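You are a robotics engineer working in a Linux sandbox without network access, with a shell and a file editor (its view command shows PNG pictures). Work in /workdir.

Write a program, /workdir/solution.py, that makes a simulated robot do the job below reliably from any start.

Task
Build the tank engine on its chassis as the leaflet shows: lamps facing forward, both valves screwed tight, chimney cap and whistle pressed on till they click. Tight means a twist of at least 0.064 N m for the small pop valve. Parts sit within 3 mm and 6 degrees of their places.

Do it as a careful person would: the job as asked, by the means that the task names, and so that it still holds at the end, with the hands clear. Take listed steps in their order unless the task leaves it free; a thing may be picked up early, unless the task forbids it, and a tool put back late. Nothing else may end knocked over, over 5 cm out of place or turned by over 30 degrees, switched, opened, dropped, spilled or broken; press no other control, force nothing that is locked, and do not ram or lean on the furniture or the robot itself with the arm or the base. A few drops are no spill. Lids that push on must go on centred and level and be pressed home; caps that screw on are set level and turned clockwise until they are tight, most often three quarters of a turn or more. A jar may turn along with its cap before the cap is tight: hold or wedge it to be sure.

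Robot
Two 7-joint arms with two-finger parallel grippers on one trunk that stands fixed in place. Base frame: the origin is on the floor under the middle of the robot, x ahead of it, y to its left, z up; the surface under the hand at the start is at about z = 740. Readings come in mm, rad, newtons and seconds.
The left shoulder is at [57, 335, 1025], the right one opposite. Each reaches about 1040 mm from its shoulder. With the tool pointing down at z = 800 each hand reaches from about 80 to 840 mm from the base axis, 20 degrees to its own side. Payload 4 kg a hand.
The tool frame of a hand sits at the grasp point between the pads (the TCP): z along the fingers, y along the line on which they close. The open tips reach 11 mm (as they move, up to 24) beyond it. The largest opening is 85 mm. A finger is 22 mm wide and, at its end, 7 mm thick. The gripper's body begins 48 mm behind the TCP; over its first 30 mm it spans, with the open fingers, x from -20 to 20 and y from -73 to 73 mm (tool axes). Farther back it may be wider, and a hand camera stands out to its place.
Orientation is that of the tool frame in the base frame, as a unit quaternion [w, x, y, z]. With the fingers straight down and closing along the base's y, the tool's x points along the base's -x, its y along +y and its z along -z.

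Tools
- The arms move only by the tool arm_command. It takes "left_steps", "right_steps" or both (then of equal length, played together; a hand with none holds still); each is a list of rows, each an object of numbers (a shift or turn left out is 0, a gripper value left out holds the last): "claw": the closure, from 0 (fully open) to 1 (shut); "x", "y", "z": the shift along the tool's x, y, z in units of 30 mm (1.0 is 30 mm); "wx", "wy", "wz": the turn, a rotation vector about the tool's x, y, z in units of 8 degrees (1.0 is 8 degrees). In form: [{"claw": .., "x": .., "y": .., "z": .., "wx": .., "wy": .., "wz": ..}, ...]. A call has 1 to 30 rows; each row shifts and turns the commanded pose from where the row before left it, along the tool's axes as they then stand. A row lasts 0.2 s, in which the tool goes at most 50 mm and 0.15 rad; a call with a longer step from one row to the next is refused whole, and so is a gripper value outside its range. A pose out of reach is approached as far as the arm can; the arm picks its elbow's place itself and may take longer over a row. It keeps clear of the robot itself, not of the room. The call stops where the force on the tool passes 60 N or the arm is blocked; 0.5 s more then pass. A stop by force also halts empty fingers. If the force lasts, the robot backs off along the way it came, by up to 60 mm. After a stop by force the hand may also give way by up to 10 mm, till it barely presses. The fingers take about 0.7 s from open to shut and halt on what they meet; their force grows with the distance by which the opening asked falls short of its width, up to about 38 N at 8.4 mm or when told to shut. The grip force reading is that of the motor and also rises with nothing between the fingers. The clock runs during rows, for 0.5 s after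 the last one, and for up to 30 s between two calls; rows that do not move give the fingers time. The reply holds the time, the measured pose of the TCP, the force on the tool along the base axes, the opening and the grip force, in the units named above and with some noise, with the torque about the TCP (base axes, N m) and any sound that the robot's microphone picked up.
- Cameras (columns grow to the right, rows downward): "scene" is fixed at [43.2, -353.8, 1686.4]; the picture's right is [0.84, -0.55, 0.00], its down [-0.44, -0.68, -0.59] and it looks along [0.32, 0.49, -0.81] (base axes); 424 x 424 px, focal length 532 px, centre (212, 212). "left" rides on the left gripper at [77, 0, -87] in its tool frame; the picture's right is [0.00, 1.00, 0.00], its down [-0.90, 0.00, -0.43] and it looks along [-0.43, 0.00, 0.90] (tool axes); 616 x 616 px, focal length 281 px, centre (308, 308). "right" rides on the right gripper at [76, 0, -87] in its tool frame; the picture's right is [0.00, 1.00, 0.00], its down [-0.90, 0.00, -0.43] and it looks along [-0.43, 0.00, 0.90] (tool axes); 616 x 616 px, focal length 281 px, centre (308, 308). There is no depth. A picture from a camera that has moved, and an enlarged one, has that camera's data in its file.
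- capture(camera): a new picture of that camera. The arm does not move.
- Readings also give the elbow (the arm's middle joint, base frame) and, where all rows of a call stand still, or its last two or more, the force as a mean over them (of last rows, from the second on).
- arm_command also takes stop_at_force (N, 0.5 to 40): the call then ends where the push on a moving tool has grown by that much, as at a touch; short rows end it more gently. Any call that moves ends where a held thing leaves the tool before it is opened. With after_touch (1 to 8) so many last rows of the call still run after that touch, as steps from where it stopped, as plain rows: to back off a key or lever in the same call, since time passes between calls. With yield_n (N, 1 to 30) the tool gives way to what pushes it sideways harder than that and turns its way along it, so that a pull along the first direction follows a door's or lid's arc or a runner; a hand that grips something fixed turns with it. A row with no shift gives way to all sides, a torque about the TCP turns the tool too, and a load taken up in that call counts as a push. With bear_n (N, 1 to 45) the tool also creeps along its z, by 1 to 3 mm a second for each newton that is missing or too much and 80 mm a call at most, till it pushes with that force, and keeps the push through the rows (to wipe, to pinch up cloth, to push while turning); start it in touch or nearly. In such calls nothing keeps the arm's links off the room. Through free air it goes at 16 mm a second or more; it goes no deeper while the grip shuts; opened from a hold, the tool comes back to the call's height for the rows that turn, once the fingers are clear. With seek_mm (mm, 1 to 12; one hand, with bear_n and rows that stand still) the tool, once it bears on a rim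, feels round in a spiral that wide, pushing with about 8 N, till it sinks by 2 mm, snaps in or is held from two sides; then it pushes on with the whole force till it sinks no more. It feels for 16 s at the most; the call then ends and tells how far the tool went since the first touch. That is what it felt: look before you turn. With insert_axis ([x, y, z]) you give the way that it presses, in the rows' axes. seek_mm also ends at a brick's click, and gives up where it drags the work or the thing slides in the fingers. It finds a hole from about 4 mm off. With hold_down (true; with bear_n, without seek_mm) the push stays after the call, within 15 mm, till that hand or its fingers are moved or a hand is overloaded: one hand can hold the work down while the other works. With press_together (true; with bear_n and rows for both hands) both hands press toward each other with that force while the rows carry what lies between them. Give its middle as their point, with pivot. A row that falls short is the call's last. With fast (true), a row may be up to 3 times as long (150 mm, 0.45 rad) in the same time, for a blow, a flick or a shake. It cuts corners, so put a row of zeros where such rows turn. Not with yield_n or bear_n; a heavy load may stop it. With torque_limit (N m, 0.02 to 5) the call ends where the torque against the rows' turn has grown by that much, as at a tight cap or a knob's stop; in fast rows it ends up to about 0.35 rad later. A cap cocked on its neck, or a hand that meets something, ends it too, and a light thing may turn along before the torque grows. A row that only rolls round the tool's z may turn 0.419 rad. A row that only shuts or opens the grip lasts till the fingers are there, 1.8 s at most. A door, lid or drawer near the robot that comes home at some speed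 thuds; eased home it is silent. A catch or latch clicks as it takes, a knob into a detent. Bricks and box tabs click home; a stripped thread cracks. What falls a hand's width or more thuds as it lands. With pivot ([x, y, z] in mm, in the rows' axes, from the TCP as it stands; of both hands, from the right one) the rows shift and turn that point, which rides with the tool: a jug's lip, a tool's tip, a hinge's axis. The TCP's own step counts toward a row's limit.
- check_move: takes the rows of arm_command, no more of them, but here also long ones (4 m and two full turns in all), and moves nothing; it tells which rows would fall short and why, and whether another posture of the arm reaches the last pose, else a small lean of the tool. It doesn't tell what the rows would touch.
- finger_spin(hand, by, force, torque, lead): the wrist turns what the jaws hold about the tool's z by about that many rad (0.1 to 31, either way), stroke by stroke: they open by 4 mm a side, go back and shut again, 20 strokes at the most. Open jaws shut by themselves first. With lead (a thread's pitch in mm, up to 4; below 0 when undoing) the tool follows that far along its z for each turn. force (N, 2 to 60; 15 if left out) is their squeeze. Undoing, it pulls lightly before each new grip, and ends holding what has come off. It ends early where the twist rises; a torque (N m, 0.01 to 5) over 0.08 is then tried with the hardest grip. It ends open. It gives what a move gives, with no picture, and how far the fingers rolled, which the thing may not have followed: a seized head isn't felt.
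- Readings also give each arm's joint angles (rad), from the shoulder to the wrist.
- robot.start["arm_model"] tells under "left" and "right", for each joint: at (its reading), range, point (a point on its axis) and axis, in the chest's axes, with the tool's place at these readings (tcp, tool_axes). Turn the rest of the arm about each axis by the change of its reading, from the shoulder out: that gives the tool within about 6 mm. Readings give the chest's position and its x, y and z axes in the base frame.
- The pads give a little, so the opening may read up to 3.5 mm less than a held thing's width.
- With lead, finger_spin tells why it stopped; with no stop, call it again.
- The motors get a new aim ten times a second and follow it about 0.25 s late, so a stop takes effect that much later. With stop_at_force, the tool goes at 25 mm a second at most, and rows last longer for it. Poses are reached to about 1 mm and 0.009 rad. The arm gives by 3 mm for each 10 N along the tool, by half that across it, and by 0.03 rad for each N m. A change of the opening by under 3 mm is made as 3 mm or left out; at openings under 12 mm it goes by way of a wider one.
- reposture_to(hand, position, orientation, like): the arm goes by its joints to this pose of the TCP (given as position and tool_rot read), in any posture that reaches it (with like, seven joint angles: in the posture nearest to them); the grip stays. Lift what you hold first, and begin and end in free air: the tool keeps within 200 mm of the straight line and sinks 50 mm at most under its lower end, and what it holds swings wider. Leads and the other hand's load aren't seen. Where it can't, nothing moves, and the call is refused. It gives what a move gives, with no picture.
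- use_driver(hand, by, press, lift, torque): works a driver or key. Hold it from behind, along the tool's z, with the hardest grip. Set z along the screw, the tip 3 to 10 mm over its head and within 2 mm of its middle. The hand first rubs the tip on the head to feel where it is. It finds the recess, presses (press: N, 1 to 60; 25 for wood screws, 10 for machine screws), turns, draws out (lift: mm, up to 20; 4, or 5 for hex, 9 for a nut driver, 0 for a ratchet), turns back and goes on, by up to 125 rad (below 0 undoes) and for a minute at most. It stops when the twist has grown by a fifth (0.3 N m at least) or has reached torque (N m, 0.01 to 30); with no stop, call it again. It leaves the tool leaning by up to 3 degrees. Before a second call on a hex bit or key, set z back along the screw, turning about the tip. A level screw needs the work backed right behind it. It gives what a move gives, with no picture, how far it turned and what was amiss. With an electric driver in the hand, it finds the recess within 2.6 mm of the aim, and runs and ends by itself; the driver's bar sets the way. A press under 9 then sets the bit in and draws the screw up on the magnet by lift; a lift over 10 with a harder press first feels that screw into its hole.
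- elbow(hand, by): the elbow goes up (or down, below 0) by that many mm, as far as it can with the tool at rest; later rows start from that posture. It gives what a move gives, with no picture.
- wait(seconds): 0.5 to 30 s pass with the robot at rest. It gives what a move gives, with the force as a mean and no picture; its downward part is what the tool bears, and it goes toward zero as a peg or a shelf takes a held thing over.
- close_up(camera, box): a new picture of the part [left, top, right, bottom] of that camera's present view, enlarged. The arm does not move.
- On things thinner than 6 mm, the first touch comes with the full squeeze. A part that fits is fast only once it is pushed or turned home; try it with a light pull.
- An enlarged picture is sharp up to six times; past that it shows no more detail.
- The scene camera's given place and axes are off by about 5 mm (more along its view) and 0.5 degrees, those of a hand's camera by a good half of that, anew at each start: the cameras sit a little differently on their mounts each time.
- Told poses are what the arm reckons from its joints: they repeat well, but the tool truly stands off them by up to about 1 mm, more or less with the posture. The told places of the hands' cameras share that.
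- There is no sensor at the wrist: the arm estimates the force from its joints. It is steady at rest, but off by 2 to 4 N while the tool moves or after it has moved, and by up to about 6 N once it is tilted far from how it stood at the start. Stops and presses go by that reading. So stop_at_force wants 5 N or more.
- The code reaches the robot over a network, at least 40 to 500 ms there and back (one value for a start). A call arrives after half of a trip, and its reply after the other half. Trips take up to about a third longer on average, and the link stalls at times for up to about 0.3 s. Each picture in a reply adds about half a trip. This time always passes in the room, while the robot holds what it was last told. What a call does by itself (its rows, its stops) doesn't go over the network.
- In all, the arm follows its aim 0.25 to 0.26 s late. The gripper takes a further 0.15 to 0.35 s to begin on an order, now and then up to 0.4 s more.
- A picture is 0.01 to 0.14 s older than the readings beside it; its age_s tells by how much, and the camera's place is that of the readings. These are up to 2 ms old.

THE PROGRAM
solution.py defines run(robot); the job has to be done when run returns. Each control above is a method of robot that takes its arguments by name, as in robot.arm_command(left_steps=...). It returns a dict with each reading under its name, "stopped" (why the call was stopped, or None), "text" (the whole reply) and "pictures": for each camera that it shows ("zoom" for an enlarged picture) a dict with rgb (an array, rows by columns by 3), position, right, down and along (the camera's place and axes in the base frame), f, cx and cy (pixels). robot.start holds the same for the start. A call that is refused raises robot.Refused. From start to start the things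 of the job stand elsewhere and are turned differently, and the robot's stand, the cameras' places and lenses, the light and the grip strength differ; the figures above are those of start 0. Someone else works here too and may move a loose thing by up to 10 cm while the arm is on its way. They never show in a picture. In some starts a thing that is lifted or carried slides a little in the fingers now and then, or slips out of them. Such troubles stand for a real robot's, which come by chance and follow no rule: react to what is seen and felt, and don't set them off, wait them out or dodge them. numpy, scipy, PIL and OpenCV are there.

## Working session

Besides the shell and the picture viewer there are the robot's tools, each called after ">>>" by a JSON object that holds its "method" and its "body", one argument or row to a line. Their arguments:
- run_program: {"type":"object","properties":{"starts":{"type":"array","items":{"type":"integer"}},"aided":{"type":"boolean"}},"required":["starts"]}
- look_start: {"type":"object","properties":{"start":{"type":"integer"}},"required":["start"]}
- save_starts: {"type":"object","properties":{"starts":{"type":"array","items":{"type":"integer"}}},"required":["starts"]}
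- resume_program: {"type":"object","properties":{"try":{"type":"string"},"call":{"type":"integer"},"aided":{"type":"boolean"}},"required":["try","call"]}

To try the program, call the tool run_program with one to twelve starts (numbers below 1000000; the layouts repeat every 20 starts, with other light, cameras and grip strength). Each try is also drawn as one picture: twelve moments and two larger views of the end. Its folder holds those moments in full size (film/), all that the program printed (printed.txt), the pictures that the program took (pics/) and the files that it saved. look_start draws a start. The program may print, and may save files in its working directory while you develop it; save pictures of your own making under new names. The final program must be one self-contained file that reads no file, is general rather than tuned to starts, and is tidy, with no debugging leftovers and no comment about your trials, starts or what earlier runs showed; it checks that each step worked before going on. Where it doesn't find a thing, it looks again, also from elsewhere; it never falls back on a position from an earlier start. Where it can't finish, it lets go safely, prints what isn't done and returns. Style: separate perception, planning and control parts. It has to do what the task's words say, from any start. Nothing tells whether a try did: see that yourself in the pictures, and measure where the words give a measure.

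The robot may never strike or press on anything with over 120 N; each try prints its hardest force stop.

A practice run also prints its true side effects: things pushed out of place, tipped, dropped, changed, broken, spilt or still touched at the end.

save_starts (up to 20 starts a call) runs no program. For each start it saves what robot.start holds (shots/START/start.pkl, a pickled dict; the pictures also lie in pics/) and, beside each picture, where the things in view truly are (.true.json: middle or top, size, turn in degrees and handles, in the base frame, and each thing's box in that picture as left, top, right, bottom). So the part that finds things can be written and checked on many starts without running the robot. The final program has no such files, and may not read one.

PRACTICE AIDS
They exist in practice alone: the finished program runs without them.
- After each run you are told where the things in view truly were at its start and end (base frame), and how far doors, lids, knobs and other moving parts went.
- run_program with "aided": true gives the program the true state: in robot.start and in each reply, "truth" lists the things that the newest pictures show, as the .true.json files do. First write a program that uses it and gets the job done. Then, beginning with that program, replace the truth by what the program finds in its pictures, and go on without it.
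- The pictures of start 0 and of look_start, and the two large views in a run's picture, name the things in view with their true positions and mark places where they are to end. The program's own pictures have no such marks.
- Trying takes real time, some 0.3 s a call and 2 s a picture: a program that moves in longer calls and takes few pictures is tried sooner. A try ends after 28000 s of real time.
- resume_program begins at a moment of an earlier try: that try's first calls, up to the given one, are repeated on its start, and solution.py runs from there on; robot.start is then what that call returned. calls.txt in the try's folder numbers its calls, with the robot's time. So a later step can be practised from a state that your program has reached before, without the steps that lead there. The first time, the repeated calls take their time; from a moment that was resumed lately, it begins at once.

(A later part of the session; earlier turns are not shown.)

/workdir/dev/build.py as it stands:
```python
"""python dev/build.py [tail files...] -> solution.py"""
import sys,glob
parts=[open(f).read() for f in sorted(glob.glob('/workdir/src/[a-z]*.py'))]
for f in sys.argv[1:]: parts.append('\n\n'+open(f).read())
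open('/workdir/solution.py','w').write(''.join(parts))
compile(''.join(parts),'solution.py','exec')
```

```bash
cd /workdir; ls; wc -l src/*.py
```

```text
dev
pics
runs
shots
solution.py
src
start0
trace.txt
view
   196 src/a_geometry.py
   210 src/b_kit.py
   179 src/c1_edges.py
   357 src/c2_search.py
   470 src/d_planning.py
   314 src/e_control.py
   444 src/f_job.py
  2170 total
```

```bash
cd /workdir; cat src/f_job.py
```

```text
# ======================================================================================
# The job
# ======================================================================================

SNUG = 0.09         # the twist in N m at which spinning a valve down ends
CLICK_FORCE = 40.0
STAGE_TRIES = 24


def corners_of(thing):
    return apply(thing.pose, thing.kind.mesh.corners)


def square(spot, half):
    return np.array([spot[0] - half, spot[1] - half, spot[0] + half, spot[1] + half])


class Scout:
    """Takes the cameras round and keeps the scene up to date."""

    def __init__(self, rig):
        self.rig, self.scene = rig, rig.scene
        self.rounds = 0
        self.unsure = []        # spots that need a new look

    def view(self, spot, half, distance=300.0, slant=0.0, headings=range(0, 360, 30)):
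        """A view of what is within `half` of the spot, from the easiest heading, as a list of one, or of none if no arm gets there."""
        tools = np.array([viewpoint(spot, heading, slant, distance) for heading in headings])
        tools[:, 2, 3] += self.scene.heights(margin=2).lift_for(hand_points(FULL_GAP), tools, 20)
        arm = self.rig.take_up(tools, FULL_GAP)
        return [arm.look(half and spot + rectangle(half, half, 0, half), 0)] if arm else []

    def circle(self, spot, half, distance):
        """Views of a spot from three sides, other ones each time."""
        self.rounds += 1
        return [view for k in range(3) for view in
                self.view(spot, half, distance, -22, 43 * self.rounds + 120 * k + np.array([0, -20, 20, -40, 40]))]

    def close_views(self, thing):
        return self.circle(thing.middle, thing.kind.mesh.radius + 35, 185 + 1.3 * thing.kind.mesh.radius)

    def sweep(self, zone, slant):
        """Views that cover a zone (x0, y0, x1, y1) and overlap by half."""
        xs, ys = (np.linspace(low + 100, high - 100, math.ceil((high - low - 200) / step) + 1)
                  for low, high, step in zip(zone[:2], zone[2:], (195, 135)))
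        return [view for k, y in enumerate(ys) for x in xs[::(-1) ** k]
                for view in self.view(np.array([x, y, BOARD_TOP]), 140, slant=slant)]

    def find_bench(self):
        """Finds the board, the chassis on it and the leaflet behind, and calibrates the cameras."""
        scene, views, leaflet = self.scene, [], None
        for spots in ([(450, 450), (450, 200), (450, -50)], [(350, -300), (560, 50), (560, 350), (350, 600)]):
            for spot in spots:
                views += self.view(np.array([*spot, TABLE_TOP]), None, 430, headings=(60, 90, 120, 240, 270, 300))
            scene.board = find_sheet(BOARD, views, (), (480, 120), (200, 330))
            if scene.board:
                centre = scene.board.pose[:2, 3]
                find_things(scene, views, [] if scene.things else [CHASSIS], np.concatenate([centre - (100, 220), centre + (100, 220)]), bar=0.65)
                leaflet = find_sheet(CARD, views, scene.bodies(), centre + (240, 0), (77, 220))
                if leaflet and scene.things:
                    break
        if not scene.things:
            raise Setback('the chassis was not found')
        scene.chassis = scene.things[0]
        scene.things += [leaflet] if leaflet else []
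        for k, arm in enumerate(sorted(self.rig.arms.values(), key=lambda arm: arm.parked)):
            self.calibrate(arm, k == 0)
            for view in views:
                if view.tints is arm.camera.tints:
                    view.set_mount(arm.mount)
        scene.board.pose = fit_sheet(BOARD, scene.board.pose, views, scene.bodies()).pose

    def calibrate(self, arm, first):
        """Finds how the camera sits on the hand from four views of the chassis. The second arm adopts the first one's frame."""
        chassis, views, front = self.scene.chassis, [], (110, 0, FOOTPLATE)
        spot = apply(chassis.pose, front)
        tools = np.array([tool_pose(spot + Z * 75, yaw) for yaw in range(0, 360, 10)])
        rolls = arm_shape(arm.side, tools)[2]
        self.rig.claim(arm)
        for k, roll in enumerate(np.copysign(1, arm.roll) * np.array([135, 45, -45, -135])):
            with contextlib.suppress(OutOfReach):
                self.rig.travel(arm, raised(tools[np.argmin(abs(rolls - roll))], 70 * (k % 2)), FULL_GAP)
                views.append(arm.look(spot + rectangle(70, 70, 0, 70), 0))
        if len(views) > 1:
            known = looseness(chassis.pose, (6, 6, 0.5), (0.15, 0.15, 2))
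            seen = fit(CHASSIS.mesh, chassis.pose, views, known, (), (8, 5, 3, 2, 1.2), mount=np.eye(4)).pose
            if first:
                chassis.pose = seen
            arm.offset, arm.mount = apply(chassis.pose, front) - apply(seen, front), views[0].mount
            arm.aim = shift(*arm.offset) @ arm.aim

    def search(self, views, zone, tumbled):
        """Looks in the views for what is missing, and follows the leads with close views."""
        scene, followed = self.scene, []
        self.doubt(views)
        for lead in find_things(scene, views, scene.missing(), zone, tumbled):
            kind, spot = lead.thing.kind, lead.thing.middle
            before = [np.linalg.norm(other.middle - spot) for other in followed if other.kind is kind]
            if kind in scene.missing() and len(before) < 3 and min(before, default=np.inf) > 25:
                followed.append(lead.thing)
                find_things(scene, self.close_views(lead.thing), [kind], square(spot, 20 + kind.mesh.radius), tumbled, bar=0.72)

    def survey(self, needed):
        """Sweeps the board, then again from other sides and further out, until none of the needed kinds is missing."""
        scene = self.scene
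        for margin, slant in [(28, 0), (28, -20), (120, 12)]:
            half = BOARD.mesh.high[:2] + margin
            zone = np.concatenate([scene.board.pose[:2, 3] - half, scene.board.pose[:2, 3] + half])
            self.search(self.sweep(zone, slant), zone, slant != 0 or any(thing.lost for thing in scene.things))
            if not set(needed) & set(scene.missing()):
                break

    def doubt(self, views):
        """Marks as lost the things that the views should show but do not, and the parts that have left their seats."""
        scene = self.scene
        evidence = [Evidence(view, scene.known()) for view in views]
        for thing in scene.known(scene.board):
            inside = [item for item in evidence if item.view.within(item.view.project(thing.middle)[0], 15)]
            if thing.seat:
                self.audit(thing, inside)
            elif inside and thing.kind is not CARD and not thing.lost:
                known = looseness(thing.pose, 1.2, 1.5, pivot=thing.middle)
                found = fit(thing.kind.mesh, thing.pose, [item.view for item in inside], known, scene.bodies(thing), (2.5, 1.5))
                if found.shown > 60 and presence(thing.kind, found, inside) < 0.58:
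                    scene.lose(thing)

    def recheck(self, spot):
        """Looks round a spot and finds anew whatever is no longer where it was."""
        self.search(self.circle(np.array([*spot[:2], BOARD_TOP + 20]), 160, 330), square(spot, 150), True)

    def confirm(self, thing, views):
        """Measures a loose thing closely. It is lost if the views do not show it."""
        scene, kind = self.scene, thing.kind
        evidence = [Evidence(view, scene.known(thing)) for view in views]
        sighting = best_reading(sighted(kind, thing.pose, evidence, scene), evidence, scene, thing.fallen, 0.06)
        if sighting.merit < 0.5:
            scene.lose(thing)
            raise Setback(f'the {kind.name} is not where it was', thing.middle)
        T = sighting.thing.pose
        known = lying_loose(kind, T, 1.5, levelled(kind, T, scene) is not None)
        thing.pose = fit(kind.mesh, T, views, known, scene.bodies(thing), (1.5, 1)).pose

    def gauge(self, arm, view):
        """Measures how the held thing sits in the fingers.

        One picture tells little about distance. So the thing keeps its expected height, unless it is seen to have slid or swung.
        """
        load, tool = arm.load, arm.tool
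        kind, held, others, pads = load.thing.kind, tool @ load.expected, self.scene.bodies(load.thing), apply(tool, [0, 0, 15])

        def fitted(T, shifts, swings, reaches):
            known = looseness(T, shifts, 1e3, pivot=pads) + looseness(T, (1e3, 0.4, 1e3), (0.7, swings, 0.7), tool[:3, :3], pads)
            return fit(kind.mesh, T, [view], with_symmetry(kind, T, known), others, reaches)

        best = still = fitted(held, (0.4, 0.4, 0.15), 2.5, (3, 2, 1))
        shifted = np.linalg.norm(apply(still.pose @ inverse(held), pads) - pads) > 1.6
        if shifted or still.support < 0.55:
            for drop, angle in itertools.product((0, 6), (0, -14, 14)):
                found = fitted(shift(*pads - Z * drop) @ turn(tool[:3, 1], angle) @ shift(*-pads) @ held, (1, 1, 3), 5, (6, 3, 2, 1))
                margin = 0.04 if best is not still else -0.03 if shifted else 0.1
                best = found if found.support > best.support + margin and found.shown > 0.6 * still.shown else best
        load.thing.pose, load.pose = best.pose, inverse(tool) @ best.pose
        load.expected = load.expected if best is still else load.pose

    def seen_place(self, seat, views):
        """Where the views show a seat to be."""
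        scene, base = self.scene, self.scene.holder(seat.on)
        known = looseness(base.pose, (2, 2, 0.2), (0.1, 0.1, 0.4), pivot=scene.place_of(seat)[:3, 3])
        found = fit(base.kind.mesh, base.pose, views, with_symmetry(base.kind, base.pose, known), scene.bodies(base), (3, 2, 1))
        return found.pose @ shift(*seat.at), found.shown > 80 and found.support < 0.22

    def line_up(self, arm, seat):
        """Measures the held part and its place in one picture; gives the tool pose at which the two meet."""
        thing, place = arm.load.thing, self.scene.place_of(seat)
        thing.pose = arm.tool @ arm.load.pose
        view = arm.look(np.concatenate([corners_of(thing), apply(place, thing.kind.mesh.corners * [1, 1, 0])]), 20)
        self.gauge(arm, view)
        place, gone = self.seen_place(seat, [view])
        if gone:
            raise Setback(f'the {seat.on} is not as it should be', place[:3, 3])
        return nearest_match(thing.kind, thing.pose, place) @ inverse(arm.load.pose)

    def measure(self, thing, views, place):
        """Fits a part that stands on or over its place on the engine."""
        kind, fits = thing.kind, []
        for angle in (0, 30) if kind is VALVE else (0,):
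            T = nearest_match(kind, thing.pose, place) @ turn(Z, angle)
            known = looseness(T, (1, 1, 3), (2, 2, 20 if kind is VALVE else 3), pivot=apply(T, kind.mesh.middle))
            fits.append(fit(kind.mesh, T, views, with_symmetry(kind, T, known), self.scene.bodies(thing), (4, 2.5, 1.5)))
        return max(fits, key=lambda found: found.support)

    def astray(self, thing, evidence):
        """Whether the pictures show enough of a part's seat to tell that it is not on it."""
        views, seat = [item.view for item in evidence], thing.seat
        place = raised(self.seen_place(seat, views)[0], 0 if thing.fast else seat.drop or 2)
        found = self.measure(thing, views, place)
        return found.shown > 60 and (presence(thing.kind, found, evidence) < 0.6 or not is_at(thing.kind, found.pose, place, 2.6, 5.5))

    def audit(self, thing, evidence):
        """Makes sure that a part sits on its seat. Where the pictures speak against it, close views decide."""
        scene = self.scene
        if evidence and self.astray(thing, evidence):
            if self.astray(thing, [Evidence(view, scene.known()) for view in self.close_views(thing)]):
                print(f'The {thing.seat.name} is not on its seat.')
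                scene.lose(thing)
                self.unsure.append(thing.middle)

    def verify(self, arm, thing):
        self.audit(thing, [Evidence(arm.look(corners_of(thing), 25), self.scene.known())])

    def inspect(self):
        """Looks the engine over from all sides."""
        for x in (110, -100):
            self.doubt(self.circle(apply(self.scene.chassis.pose, (x, 0, FOOTPLATE + 40)), 125, 300))


class Builder:
    """Works through the leaflet."""

    def __init__(self, robot):
        self.scene = Scene()
        self.rig = Rig(robot, self.scene)
        self.scout = Scout(self.rig)
        self.surveyed = self.inspected = False

    def take(self, arm, move):
        """Looks at a loose part from just above, lowers the fingers round it, looks again and grips it."""
        rig, thing, planned = self.rig, move.thing, move.thing.pose
        grip, gap, name = inverse(planned) @ move.take.tool, opening(move.width, move.take.play), thing.kind.name
        rig.travel(arm, rig.above(arm, move.take.tool, 45, gap), gap)
        self.scout.confirm(thing, [arm.look(corners_of(thing), 20)])
        if not is_at(thing.kind, thing.pose, planned, 4, 7):
            raise Setback(f'the {name} lies otherwise than it seemed')
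        planned = nearest_match(thing.kind, planned, thing.pose)
        if arm.sink(planned @ grip) and arm.tool[2, 3] > (planned @ grip)[2, 3] + 1.5:
            raise Setback(f'the fingers met something on their way to the {name}', thing.middle)
        self.scout.confirm(thing, [arm.look(corners_of(thing), 20)])
        if not is_at(thing.kind, thing.pose, planned, 3, 5):
            raise Setback(f'the {name} has moved', thing.middle)
        offset = difference(inverse(arm.tool) @ nearest_match(thing.kind, planned, thing.pose) @ grip, np.eye(4))
        arm.set_gap(move.width - SQUEEZE)
        if not -5.5 < arm.gap - move.width < 2.5:
            arm.set_gap(gap)
            raise Setback(f'the fingers did not close on the {name}', thing.middle)
        held = nudged(np.eye(4), offset * [1, 0, 1, 0, 1, 0]) @ inverse(grip)
        arm.load = Load(thing, held, held, move.width, thing.pose)

    def release(self, arm, play):
        load, arm.load = arm.load, None
        arm.set_gap(opening(load.width, play))
        self.rig.withdraw(arm)

    def set_down(self, arm, target, play):
        """Lowers the held part at a free place until it touches, and lets go."""
        thing = arm.load.thing
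        self.rig.travel(arm, self.rig.above(arm, target @ inverse(arm.load.pose), 15))
        thing.pose = arm.tool @ arm.load.pose
        self.scout.gauge(arm, arm.look(corners_of(thing)))
        goal = nearest_match(thing.kind, thing.pose, target) @ inverse(arm.load.pose)
        arm.sink(raised(goal, 4), 9, 7)
        thing.pose = arm.tool @ arm.load.pose
        self.release(arm, play)

    def insert(self, arm, seat, goal):
        """Lowers the held part into its seat and tells whether it has gone in.

        Where it meets the rim, it tries a little nearer and farther as the camera sees it, which is where the eye errs most.
        """
        allowed = seat.depth - 1.7 if seat.joint == 'screw' else min(max(3.5, seat.drop + 1.2), seat.depth - 2)
        slack = 5 + (seat.depth + 2 if seat.joint == 'screw' else allowed)
        away, gap = unit(goal[:3, :3] @ (20 * Z - CAMERA_SPOT) * [1, 1, 0]), arm.gap
        for step in (0, -1.2, 1.2):
            arm.sink(shift(*step * away + Z * (seat.depth + 3)) @ goal, seat.depth + 8, slack)
            short = arm.tool[2, 3] - goal[2, 3]
            print('  PUT', seat.name, (arm.tool[:3, 3] - goal[:3, 3]).round(1))
            if short < allowed:
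                return True
            if short > seat.depth + 4 or abs(arm.gap - gap) > 1:
                break
            away *= np.copysign(1, short - seat.depth + 0.5) if step == 0 else 1
            arm.move([raised(arm.aim, seat.depth + 13 - short)])
        return False

    def put(self, arm, seat, move):
        """Lines the held part up with its seat, lowers it until it is felt to be in, and lets go."""
        rig, thing, goal = self.rig, arm.load.thing, move.leave.tool
        for _ in range(3):
            for _ in range(3):
                rig.travel(arm, rig.above(arm, goal, seat.depth + HOVER))
                planned, goal = goal, self.scout.line_up(arm, seat)
                if clearance(move.target.others, raised(goal, seat.drop), move.width, opening(move.width, move.leave.play)) < -1.5:
                    raise Setback(f'the {thing.kind.name} has shifted in the fingers')
                if is_at(CHASSIS, goal, planned, 5, 4):
                    break
            if self.insert(arm, seat, goal):
                self.scene.put(thing, seat)
                self.release(arm, move.leave.play)
                return self.scout.verify(arm, thing)
        thing.fallen = True
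        raise Setback(f'the {seat.name} does not go into its place', goal[:3, 3])

    def over(self, thing, height, gap):
        """Brings a hand over a part on the engine, its fingers across the engine and their tips so high over the seat."""
        place = self.scene.place_of(thing.seat)
        spot, yaw = place[:3, 3] + Z * (height + finger_tip(gap)), yaw_of(self.scene.chassis.pose)
        arm = self.rig.take_up([tool_pose(spot, yaw + angle) for angle in (0, 180)], gap)
        if not arm:
            raise Setback(f'no arm gets to the {thing.seat.name}')
        return arm

    def sight(self, arm, thing):
        """The pose of a part on the engine that is under the hand."""
        found = self.scout.measure(thing, [arm.look(corners_of(thing), 15)], thing.pose)
        if found.support < 0.35:
            self.scene.lose(thing)
            raise Setback(f'the {thing.kind.name} is not on its seat', thing.middle)
        return found.pose

    def tighten(self, thing):
        """Spins a valve down onto its seat, then turns it with the hardest grip until it stays behind the hand."""
        arm, floor = self.over(thing, 55, opening(VALVE_FLATS, 5)), self.scene.place_of(thing.seat)[2, 3]
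        across = yaw_of(arm.aim @ DOWN)
        thing.pose = self.sight(arm, thing)
        grip = tool_pose([*thing.pose[:2, 3], floor + 13.5 + finger_tip(VALVE_FLATS)], across)
        if arm.sink(grip):
            raise Setback('the fingers met something on their way to the valve', thing.middle)
        for _ in range(5):
            seated = arm.spin(31, SNUG, 1.0)
            arm.move([grip])
            thing.pose = self.sight(arm, thing)
            print('  SPIN', seated, round(thing.pose[2, 3] - floor, 1))
            if seated and thing.pose[2, 3] < floor + 2.2:
                break
        else:
            self.scene.lose(thing)
            raise Setback('the valve does not go down', thing.middle)
        arm.move([grip @ turn(Z, 30 - (yaw_of(thing.pose) - across) % 60)])
        arm.set_gap(VALVE_FLATS - SQUEEZE)
        lags = []
        while len(lags) < 16 and not thing.fast:
            thing.pose = self.sight(arm, thing)
            lags.append(yaw_of(thing.pose) - yaw_of(arm.tool @ DOWN))
            thing.fast = (lags[-1] - lags[0] + 30) % 60 - 30 > 2.5
            if not thing.fast:
                arm.send([arm.aim @ turn(Z, 3.5)])
        print('  LAGS', ((np.array(lags) - lags[0] + 30) % 60 - 30).round(1), arm.gap)
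        arm.set_gap(opening(VALVE_FLATS, 5))
        self.rig.withdraw(arm)

    def press(self, thing):
        """Presses a part home with the shut fingertips."""
        top, link = thing.kind.mesh.high[2], self.rig.link
        arm = self.over(thing, top + 45, 45)
        thing.pose = self.sight(arm, thing)
        arm.set_gap(0)
        home = self.scene.place_of(thing.seat)[2, 3] + top + finger_tip(0)
        goal = pose(arm.aim[:3, :3], [*thing.pose[:2, 3], home]) @ shift(y=3.5 * (thing.kind is WHISTLE))
        clicks = link.clicks
        arm.sink(raised(goal, 7), 12, 9)
        short = arm.bear(CLICK_FORCE) - home
        thing.presses += abs(short) < 2.5
        thing.fast = abs(short) < 2.5 and (link.clicks > clicks or thing.presses > 1)
        print('  PRESS', thing.fast, link.clicks - clicks, round(short, 1))
        self.rig.withdraw(arm)
        arm.set_gap(45)
        self.scout.verify(arm, thing)

    def advance(self, seat):
        """Takes one step toward having a part fast on this seat."""
        scene, rig, self.inspected = self.scene, self.rig, False
        if scene.holder(seat.name):
            return (self.tighten if seat.joint == 'screw' else self.press)(scene.holder(seat.name))
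        if scene.chassis.lost or not scene.loose(seat.kind):
            return self.scout.survey([CHASSIS, seat.kind])
        move = next_move(scene, seat)
        if not move:
            raise Setback(f'no grip is free for the {seat.name}', scene.loose(seat.kind)[0].middle)
        arm = rig.arms[move.side]
        rig.claim(arm)
        rig.rehearse(arm, move.take.tool, move.leave.tool)
        self.take(arm, move)
        if np.allclose(move.target.pose, raised(scene.place_of(seat), seat.drop)):
            return self.put(arm, seat, move)
        move.thing.stopovers += 1
        self.set_down(arm, move.target.pose, move.leave.play)

    def put_back(self):
        for arm in self.rig.arms.values():
            if arm.load:
                self.set_down(arm, arm.load.source, PLAY)

    def undone(self):
        return [seat for seat in LEAFLET if not (self.scene.holder(seat.name) and self.scene.holder(seat.name).fast)]

    def step(self):
        """Does what is due next."""
        scout = self.scout
        self.put_back()
        if not self.scene.chassis:
            scout.find_bench()
        elif not self.surveyed:
            self.surveyed = True
            scout.survey(LOOSE_KINDS)
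        elif scout.unsure:
            scout.recheck(scout.unsure.pop())
        elif self.undone():
            self.advance(self.undone()[0])
        else:
            scout.inspect()
            self.inspected = True

    def build(self):
        """Goes on until the engine is built and looked over, or until one stage has used up its tries."""
        tries = Counter()
        while self.undone() or not self.inspected:
            stage = self.undone()[0].name if self.undone() else 'last look'
            tries[stage] += 1
            if tries[stage] > (STAGE_TRIES if self.scene.chassis else 3):
                break
            try:
                self.step()
            except Setback as setback:
                print(f'{stage}: {setback}')
                self.scout.unsure += [] if setback.spot is None else [setback.spot]

    def leave(self):
        """Lets go of anything still held and takes the hands away."""
        with contextlib.suppress(Setback):
            self.put_back()
        for arm in self.rig.arms.values():
            with contextlib.suppress(Setback):
                self.rig.park(arm)


def run(robot):
    builder = Builder(robot)
    try:
        builder.build()
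    finally:
        builder.leave()
    undone = ', '.join(seat.name for seat in builder.undone())
    print(f'Not done: {undone}.' if undone else 'The engine is built.')
```

```bash
cd /workdir; cat dev/trace.py; cat dev/t.sh; cat dev/tr.py; python dev/build.py dev/trace.py
```

```text
import pickle, time, traceback, sys, io
np.set_printoptions(precision=1,suppress=True,linewidth=200)
KINDS={k.name:k for k in LOOSE_KINDS+(CHASSIS,BOARD,CARD)}
MESHNAME={id(k.mesh):n for n,k in KINDS.items()}
LOG=[]; CALLS=[0]; PICS=[0]; TXT=open('trace.txt','w'); VIEWS={}; FINDS=[]
_print=print
def log(*a): _print(*a,file=TXT,flush=True)
def print(*a,**k):
    log('**',*a); _print('#%d'%CALLS[0],*a)
def v1(v,n=1): return '['+' '.join('%.*f'%(n,x) for x in v)+']'
_call=Link.call
def call(self,control,**a):
    r=_call(self,control,**a); CALLS[0]+=1
    if control in('arm_command','finger_spin','reposture_to','wait'):
        side='right' if 'right_steps' in a or a.get('hand')=='right' else 'left'
        rows=a.get(side+'_steps',[])
        log('   #%d %s %s n%d'%(CALLS[0],control[:4],side[0],len(rows)),' '.join('%s=%s'%(k[:4],v) for k,v in a.items() if not k.endswith('_steps') and k not in('insert_axis','hand')),'t%.0f'%r['time_s'],v1(r[side+'_position']),'F',v1(r[side+'_wrist_force'],0),'q'+v1(r[side+'_joint angles'])*(len(rows)>5 and len(a)==1 or not rows),'g',r[side+'_finger_gap'],r[side+'_grasp_force'],(r['stopped'] or '').replace('the force on the tool changed by as much as was asked','TOUCH').replace('stopped in ','').replace(' (%s hand)'%side,'').split('; the c')[0][:160],{k:str(v)[:200] for k,v in r.items() if not k.startswith(('left_','right_','chest','left joints','right joints','stopped')) and k not in('text','time_s','stopped','pictures','truth')} or '')
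    if control=='check_move' and any('fall short' in k for k in r): log('   #%d check'%CALLS[0],[str(v)[:260] for k,v in r.items() if 'fall short' in k])
    return r
Link.call=call
_look=Arm.look
def look(self,*a,**k):
    v=_look(self,*a,**k); v.call=PICS[0]; PICS[0]+=1; v.tool=self.tool; v.gap=self.gap; v.side=self.side
    VIEWS[v.call]=dict(tool=v.tool,gap=v.gap,mount=v.mount,side=v.side,offset=self.offset,by=traceback.extract_stack()[-2].name); return v
Arm.look=look
_fit=fit
def fit(mesh,start,views,known,others=(),reaches=(4,2,1),mount=None):
    r=_fit(mesh,start,views,known,others,reaches,mount); by=traceback.extract_stack()[-2].name
    if by!='sighted':
        name=MESHNAME.get(id(mesh),'?'); d=difference(r.pose,start)
        LOG.append(dict(name=name,start=start,known=known,others=[(MESHNAME.get(id(m),'?'),T) for m,T in others],reaches=reaches,pose=r.pose,support=r.support,shown=r.shown,views=[v.call for v in views],by=by))
        if by not in('doubt','seen_place') or r.support<.35 or traceback.extract_stack()[-3].name=='line_up': log('  fit[%d] %s %s'%(len(LOG)-1,by,name),[v.call for v in views],'at',v1(r.pose[:3,3]),'d',v1(d[:3]),v1(np.degrees(d[3:])),'sup %.2f n%d'%(r.support,r.shown),'' if mount is None else ('mount',v1(difference(views[0].mount,np.eye(4))*[1,1,1,57.3,57.3,57.3],2)))
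    return r
_reading=best_reading
def best_reading(s,evidence,*a,**k):
    r=_reading(s,evidence,*a,**k); T=r.thing.pose
    log('  read',r.thing.kind.name,v1(T[:3,3]),'yaw %.0f tilt %.0f'%(yaw_of(T),angle_between(T[:3,2],Z)),'s%.2f g%.2f m%.2f'%r[1:],'' if r is s else 'FLIP from m%.2f'%s.merit); return r
_presence=presence
def presence(kind,found,evidence):
    r=_presence(kind,found,evidence); by=traceback.extract_stack()[-2].name
    if by!='doubt' or r<.75: log('  pres',by,kind.name,'%.2f'%r)
    return r
_find=find_things
def find_things(scene,views,wanted,zone,tumbled=False,**k):
    t0=time.process_time(); before=dump_scene(scene); old=list(scene.known()); r=_find(scene,views,wanted,zone,tumbled,**k)
    FINDS.append(dict(scene=before,views=[v.call for v in views],wanted=[w.name for w in wanted],zone=zone,tumbled=tumbled,k=k,after=dump_scene(scene),mounts=[v.mount for v in views]))
    left=[w.name for w in wanted]; [left.remove(t.kind.name) for t in scene.known() if t not in old]
    (print if left else log)('find[%d]'%(len(FINDS)-1),'views %d-%d'%(views[0].call,views[-1].call),'of %d'%len(wanted),'NOT',left,'leads',[(l.thing.kind.name,v1(l.thing.middle,0),round(l.merit,2)) for l in r[:3]],'%.0fs'%(time.process_time()-t0)); return r
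_next=next_move
def next_move(s,seat):
    t0=time.process_time(); mv=_next(s,seat)
    if mv:
        d=lambda T:'yaw %.0f lean %.0f'%(yaw_of(swing(T[:3,2],-Z)@T@DOWN),angle_between(T[:3,2],-Z)); g=inverse(mv.thing.pose)@mv.take.tool
        log('  plan %s %s cost %.0f w %.1f take[%.0f p%.1f %s] leave[%.0f p%.1f %s] tip %s to %s %.1fs'%(mv.thing.kind.name,mv.side,mv.cost,mv.width,mv.take.cost,mv.take.play,d(mv.take.tool),mv.leave.cost,mv.leave.play,d(mv.leave.tool),v1(apply(g,[0,0,finger_tip(mv.width)])),v1(mv.target.centre,0),time.process_time()-t0))
    return mv
STATES=[]
def dump_scene(s): return dict(things=[(t.kind.name,t.pose,t.seat and t.seat.name,t.fast,t.lost,t.stopovers,t.presses,t.fallen) for t in s.things],board=s.board and s.board.pose,refused=list(s.refused))
def load_scene(d,s=None):
    s=s or Scene(); seats={x.name:x for x in LEAFLET}
    s.things=[Thing(KINDS[n],T,seats.get(x),*(r[:3]+[0]+r[3:] if len(r)==4 else r)) for n,T,x,*r in d['things']]; s.board=None if d['board'] is None else Thing(BOARD,d['board'])
    s.chassis=next((t for t in s.things if t.kind is CHASSIS),None); s.refused=list(d['refused']); return s
def dump_state(b,name):
    return dict(name=name,scene=dump_scene(b.scene),unsure=list(b.scout.unsure),arms={s:(a.aim,a.mount,a.lens,a.roll_sign,a.camera.f,list(a.camera.tints),a.load and (b.scene.things.index(a.load.thing),a.load.pose,a.load.expected,a.load.width,a.load.source),a.offset,a.posture) for s,a in b.rig.arms.items()},
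      calls=CALLS[0],pics=PICS[0],readings={k:v for k,v in b.rig.link.readings.items() if k not in('pictures','truth')})
def load_state(robot,st):
    class R: start=dict(st['readings'],pictures={s:dict(rgb=np.zeros((616,616,3),'u1'),f=st['arms'][s][4],cx=308,cy=308,right=X,down=Y,along=Z,position=X) for s in SHOULDERS})
    b=Builder(R); b.rig.link.robot=robot; load_scene(st['scene'],b.scene); b.scout.unsure=list(st['unsure']); b.surveyed=True
    for s,a in b.rig.arms.items():
        a.aim,a.mount,a.lens,a.roll_sign,_,a.camera.tints,l,a.offset,a.posture=st['arms'][s]; a.load=l and Load(b.scene.things[l[0]],*l[1:])
    CALLS[0]=st['calls']; return b
def mark(b,name):
    STATES.append(dump_state(b,name)); log('== [%d] %s  call %d'%(len(STATES)-1,name,CALLS[0])); save()
def save(): pickle.dump(dict(log=LOG,states=STATES,views=VIEWS,finds=FINDS),open('trace.pkl','wb'))
_advance=Builder.advance
def advance(self,seat): mark(self,seat.name); return _advance(self,seat)
Builder.advance=advance
_recheck=Scout.recheck
_run=run
def guarded(f,*a):
    try: f(*a)
    except Exception: print(traceback.format_exc()[-1500:])
    save(); log('cpu %.0f'%time.process_time())
def run(robot): guarded(_run,robot)
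#!/bin/bash
# t.sh run fromcall tocall [grep-v pattern]
d=$(ls -d /workdir/runs/$1* | head -1)
awk -v a=$2 -v b=$3 '{ if (match($0,/^   #[0-9]+/)) c=substr($0,5,RLENGTH-4)+0; if (c>=a && c<=b) print }' $d/trace.txt | grep -v "${4:-zzzz}" | sed 's/ arm_ / /; s/ stop=8.0/ s/; s/  */ /g; s/-0\.0\b/0/g; s/\b0\.0\b/0/g' | cut -c1-190
exec(open('/workdir/dev/lib.py').read())
KINDS={k.name:k for k in LOOSE_KINDS+(CHASSIS,BOARD,CARD)}
def load_scene(d,s=None):
    s=s or Scene(); seats={x.name:x for x in LEAFLET}
    s.things=[Thing(KINDS[n],T,seats.get(x),*(r[:3]+[0]+r[3:] if len(r)==4 else r)) for n,T,x,*r in d['things']]; s.board=None if d['board'] is None else Thing(BOARD,d['board'])
    s.chassis=next((t for t in s.things if t.kind is CHASSIS),None); s.refused=list(d['refused']); return s
class Run:
    def __init__(s,name):
        s.dir=name if os.path.isdir(name) else sorted(glob.glob('/workdir/runs/%s*'%name))[0]; s.__dict__.update(pickle.load(open(s.dir+'/trace.pkl','rb')))
        s.files=sorted(glob.glob(s.dir+'/pics/*.png'),key=lambda f:int(os.path.basename(f).split('_')[0])); s.files=s.files[len(s.files)-len(s.views):]; s.tints={'left':[],'right':[]}
        for st in s.states[-1:]: s.tints={k:list(a[5]) for k,a in st['arms'].items()}
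    def view(s,i,mount=None):
        d=s.views[i]; p=load(s.files[i]); p['position']=p['position']+d.get('offset',0); v=View(p,d['mount'] if mount is None else mount,[(finger_mesh(round(d['gap'])),d['tool'])],s.tints[d['side']]); v.side=d['side']; v.tool=d['tool']; v.call=i; return v
    def find(s,k):
        f=s.finds[k]; return load_scene(f['scene']),[s.view(i,m) for i,m in zip(f['views'],f['mounts'])],[KINDS[n] for n in f['wanted']],f['zone'],f['tumbled']
    def show(s,k,size=400,crop=1.5,j=0,**kw):
        l=s.log[k]; return draw(s.view(l['views'][j]),[(KINDS[l['name']].mesh,l['pose'])],crop=crop,size=size,others=[(KINDS[n].mesh,T) for n,T in l['others']],**kw)
    def scene(s,k=-1): return load_scene(s.states[k]['scene'])
def desc(mv):
    d=lambda T:'yaw %.0f lean %.0f slant %.0f'%(yaw_of(swing(T[:3,2],-Z)@T@DOWN),angle_between(T[:3,2],-Z),angle_between(T[:3,:3]@(CAMERA_SPOT-20*Z),Z)); g=inverse(mv.thing.pose)@mv.take.tool
    return '%s %s cost %.0f w %.1f take[%.0f %s] leave[%.0f %s] tip %s to %s'%(mv.thing,mv.side,mv.cost,mv.width,mv.take.cost,d(mv.take.tool),mv.leave.cost,d(mv.leave.tool),apply(g,[0,0,finger_tip(mv.width)]).round(1),mv.target.centre.round())
```

>>> {"method": "run_program", "body": {
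  "starts": [0,1]
}}

```text
start 0: the program ran to its end; ended at 377 s after 242 calls; force stops 0; side effects: none; picture: runs/021_start0/film.png
truly, at the start (base frame, mm): engine chassis middle [382.0, 237.0, 789.0], turned -92.0 degrees; side tank middle [318.0, 500.0, 772.0], turned -90.0 degrees; filler lid middle [281.0, 507.0, 755.0], turned 27.0 degrees; small sandbox middle [451.0, -75.0, 759.0], turned -178.0 degrees; engine headlamp middle [283.0, -10.0, 758.0], turned -73.0 degrees; side tank middle [378.0, 500.0, 772.0], turned -90.0 degrees; filler lid middle [261.0, 438.0, 755.0], turned -39.0 degrees; small sandbox middle [427.0, -2.0, 759.0], turned 169.0 degrees; engine headlamp middle [277.0, 148.0, 758.0], turned -118.0 degrees; smokebox middle [269.0, 65.0, 792.0], turned 84.0 degrees; engine boiler middle [505.0, 206.0, 795.0], turned -90.0 degrees; chimney middle [320.0, -12.0, 767.0], turned -54.0 degrees; brass dome cover middle [540.0, -31.0, 763.0], turned 34.0 degrees; coal bunker middle [520.0, 525.0, 774.0], turned 0.0 degrees; coal load middle [442.0, 512.0, 758.0], turned 0.0 degrees; engine cab middle [521.0, 378.0, 793.0], turned 0.0 degrees
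truly, at the end (base frame, mm): engine chassis middle [382.0, 237.0, 789.0], turned -92.0 degrees; side tank middle [320.0, 530.0, 772.0], turned -90.0 degrees; filler lid middle [281.0, 507.0, 755.0], turned 27.0 degrees; small sandbox middle [451.0, -75.0, 759.0], turned -178.0 degrees; engine headlamp middle [283.0, -10.0, 758.0], turned -73.0 degrees; filler lid middle [261.0, 438.0, 755.0], turned -39.0 degrees; small sandbox middle [427.0, -2.0, 759.0], turned 169.0 degrees; engine headlamp middle [277.0, 148.0, 758.0], turned -118.0 degrees; smokebox middle [269.0, 65.0, 792.0], turned 84.0 degrees; engine boiler middle [505.0, 206.0, 795.0], turned -90.0 degrees; chimney middle [320.0, -12.0, 767.0], turned -54.0 degrees; brass dome cover middle [540.0, -31.0, 763.0], turned 34.0 degrees; coal bunker middle [520.0, 525.0, 774.0], turned 0.0 degrees; engine cab middle [521.0, 378.0, 793.0], turned 0.0 degrees; cab roof middle [492.0, -203.0, 763.0], turned 47.0 degrees; copper chimney cap middle [579.0, -108.0, 746.0], turned -23.0 degrees
#89 left side tank: the side tank has moved
#124   PUT left side tank [0.5 0.2 8.1]
#130   PUT left side tank [0.3 1.4 8. ]
#136   PUT left side tank [ 0.6 -1.5  8. ]
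#145   PUT left side tank [0.4 0.2 8.1]
#151   PUT left side tank [-0.2  0.8  8. ]
#157   PUT left side tank [ 0.6 -0.8  8. ]
#166   PUT left side tank [-0.4 -0.1  8.1]
#172   PUT left side tank [-0.4  0.6  8. ]
#178   PUT left side tank [-0.6 -1.8  8. ]
#179 left side tank: the left side tank does not go into its place
#206 left side tank: the left arm cannot get there
#208 left side tank: the left arm cannot get there
#210 left side tank: the left arm cannot get there
#212 left side tank: the left arm cannot get there
#214 left side tank: the left arm cannot get there
#216 left side tank: the left arm cannot get there
#218 left side tank: the left arm cannot get there
#220 left side tank: the left arm cannot get there
#222 left side tank: the left arm cannot get there
#224 left side tank: the left arm cannot get there
#226 left side tank: the left arm cannot get there
#228 left side tank: the left arm cannot get there
#230 left side tank: the left arm cannot get there
#232 left side tank: the left arm cannot get there
#234 left side tank: the left arm cannot get there
#236 left side tank: the left arm cannot get there
#238 left side tank: the left arm cannot get there
#240 left side tank: the left arm cannot get there
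#242 Not done: left side tank, right side tank, boiler, smokebox, rear valve, front valve, left filler lid, right filler lid, dome cover, chimney, chimney cap, bunker, coal, cab, roof, whistle, left lamp, right lamp, left sandbox, right sandbox.

start 1: the program ran to its end; ended at 1915 s after 1095 calls; force stops 0; side effects: none; picture: runs/021_start1/film.png
truly, at the start (base frame, mm): engine chassis middle [465.0, 200.0, 789.0], turned -90.0 degrees; side tank middle [418.0, 500.0, 772.0], turned -90.0 degrees; filler lid middle [364.0, 530.0, 755.0], turned -90.0 degrees; small sandbox middle [450.0, -60.0, 759.0], turned -87.0 degrees; engine headlamp middle [380.0, 96.0, 758.0], turned 128.0 degrees; side tank middle [478.0, 500.0, 772.0], turned -90.0 degrees; filler lid middle [375.0, 451.0, 755.0], turned -137.0 degrees; small sandbox middle [415.0, -100.0, 759.0], turned -90.0 degrees; engine headlamp middle [371.0, 42.0, 758.0], turned -47.0 degrees; smokebox middle [579.0, -58.0, 792.0], turned 100.0 degrees; engine boiler middle [605.0, 206.0, 795.0], turned -90.0 degrees; chimney middle [473.0, -16.0, 767.0], turned -27.0 degrees; brass dome cover middle [564.0, 8.0, 763.0], turned -48.0 degrees; coal bunker middle [620.0, 525.0, 774.0], turned 0.0 degrees; coal load middle [524.0, 504.0, 758.0], turned -1.0 degrees; engine cab middle [621.0, 378.0, 793.0], turned 0.0 degrees
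truly, at the end (base frame, mm): engine chassis middle [467.0, 199.0, 789.0], turned -90.0 degrees; side tank middle [426.0, 199.0, 845.0], turned -90.0 degrees; filler lid middle [509.0, 155.0, 868.0], turned -119.0 degrees; small sandbox middle [451.0, -60.0, 759.0], turned -88.0 degrees; engine headlamp middle [381.0, 96.0, 758.0], turned 127.0 degrees; side tank middle [509.0, 199.0, 845.0], turned -91.0 degrees; filler lid middle [426.0, 155.0, 868.0], turned -148.0 degrees; small sandbox middle [416.0, -100.0, 759.0], turned -90.0 degrees; engine headlamp middle [372.0, 42.0, 758.0], turned -47.0 degrees; smokebox middle [467.0, 74.0, 865.0], turned -90.0 degrees; engine boiler middle [467.0, 180.0, 868.0], turned -91.0 degrees; chimney middle [467.0, 73.0, 916.0], turned -15.0 degrees; brass dome cover middle [467.0, 154.0, 910.0], turned 1.0 degrees; coal bunker middle [468.0, 344.0, 847.0], turned -90.0 degrees; coal load middle [469.0, 344.0, 874.0], turned -90.0 degrees; engine cab middle [468.0, 292.0, 866.0], turned 89.0 degrees
07   LAGS [0.  0.5 1.3 3.3] 14.4
#328   PUT left filler lid [0.  0.2 0.2]
#351   PUT right filler lid [-0.   0.2 -0. ]
#376   PUT dome cover [-0.1  0.  -0.1]
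#401   PUT chimney [-0.3  0.3 -0.6]
#425   PUT chimney cap [ 0.4 -0.2  0.4]
#440   PRESS True 1 -1.8
#441 chimney cap: the right arm did not arrive (it fell short)
#476   PUT bunker [ 0.   0.1 -0.3]
#499   PUT coal [0.3 0.3 0.6]
#521   PUT cab [-0.3 -0.1 -1.2]
#543   PUT roof [-0.1  0.4  0.1]
#567   PUT whistle [0.2 0.  0.8]
#583   PRESS False 1 -4.7
#597   PRESS False 0 -4.8
#611   PRESS False 0 -4.8
#625   PRESS False 0 -4.6
#639   PRESS False 0 -4.6
#653   PRESS False 0 -4.7
#668   PRESS False 0 -4.9
#682   PRESS False 0 -4.4
#696   PRESS False 0 -4.9
#710   PRESS False 0 -4.8
#724   PRESS False 0 -4.8
#739   PRESS False 0 -4.7
#753   PRESS False 0 -4.7
#767   PRESS False 0 -4.6
#781   PRESS False 0 -4.7
#795   PRESS False 0 -4.6
#809   PRESS False 0 -4.8
#823   PRESS False 0 -4.7
#838   PRESS False 0 -4.9
#853 The whistle is not on its seat.
#858 whistle: reposture_to was refused: it found no way there; nothing moved
#903 find[4] views 155-166 of 1 NOT ['whistle'] leads [] 12s
#943 find[5] views 170-181 of 1 NOT ['whistle'] leads [] 14s
#1068 The coal is not on its seat.
#1094 Traceback (most recent call last):
  File "solution.py", line 2252, in guarded
    try: f(*a)
         ~^^^^
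  File "solution.py", line 2166, in run
    builder.build()
    ~~~~~~~~~~~~~^^
  File "solution.py", line 2149, in build
    self.step()
    ~~~~~~~~~^^
  File "solution.py", line 2133, in step
    scout.recheck(scout.unsure.pop())
    ~~~~~~~~~~~~~^^^^^^^^^^^^^^^^^^^^
  File "solution.py", line 1857, in recheck
    self.search(self.circle(np.array([*spot[:2], BOARD_TOP + 20]), 160, 330), square(spot, 150), True)
    ~~~~~~~~~~~^^^^^^^^^^^^^^^^^^^^^^^^^^^^^^^^^^^^^^^^^^^^^^^^^^^^^^^^^^^^^^^^^^^^^^^^^^^^^^^^^^^^^^^
  File "solution.py", line 1824, in search
    for lead in find_things(scene, views, scene.missing(), zone, tumbled):
                ~~~~~~~~~~~^^^^^^^^^^^^^^^^^^^^^^^^^^^^^^^^^^^^^^^^^^^^^^
  File "solution.py", line 2220, in find_things
    (print if left else log)('find[%d]'%(len(FINDS)-1),'views %d-%d'%(views[0].call,views[-1].call),'of %d'%len(wanted),'NOT',left,'leads',[(l.thing.kind.name,v1(l.thing.middle,0),round(l.merit,2)) for l in r[:3]],'%.0fs'%(time.process_time()-t0)); return r
                                                                      ~~~~~^^^
IndexError: list index out of range
```

```bash
ls /workdir/runs | tail -4
```

```text
019_start0
020_start0
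021_start0
021_start1
```

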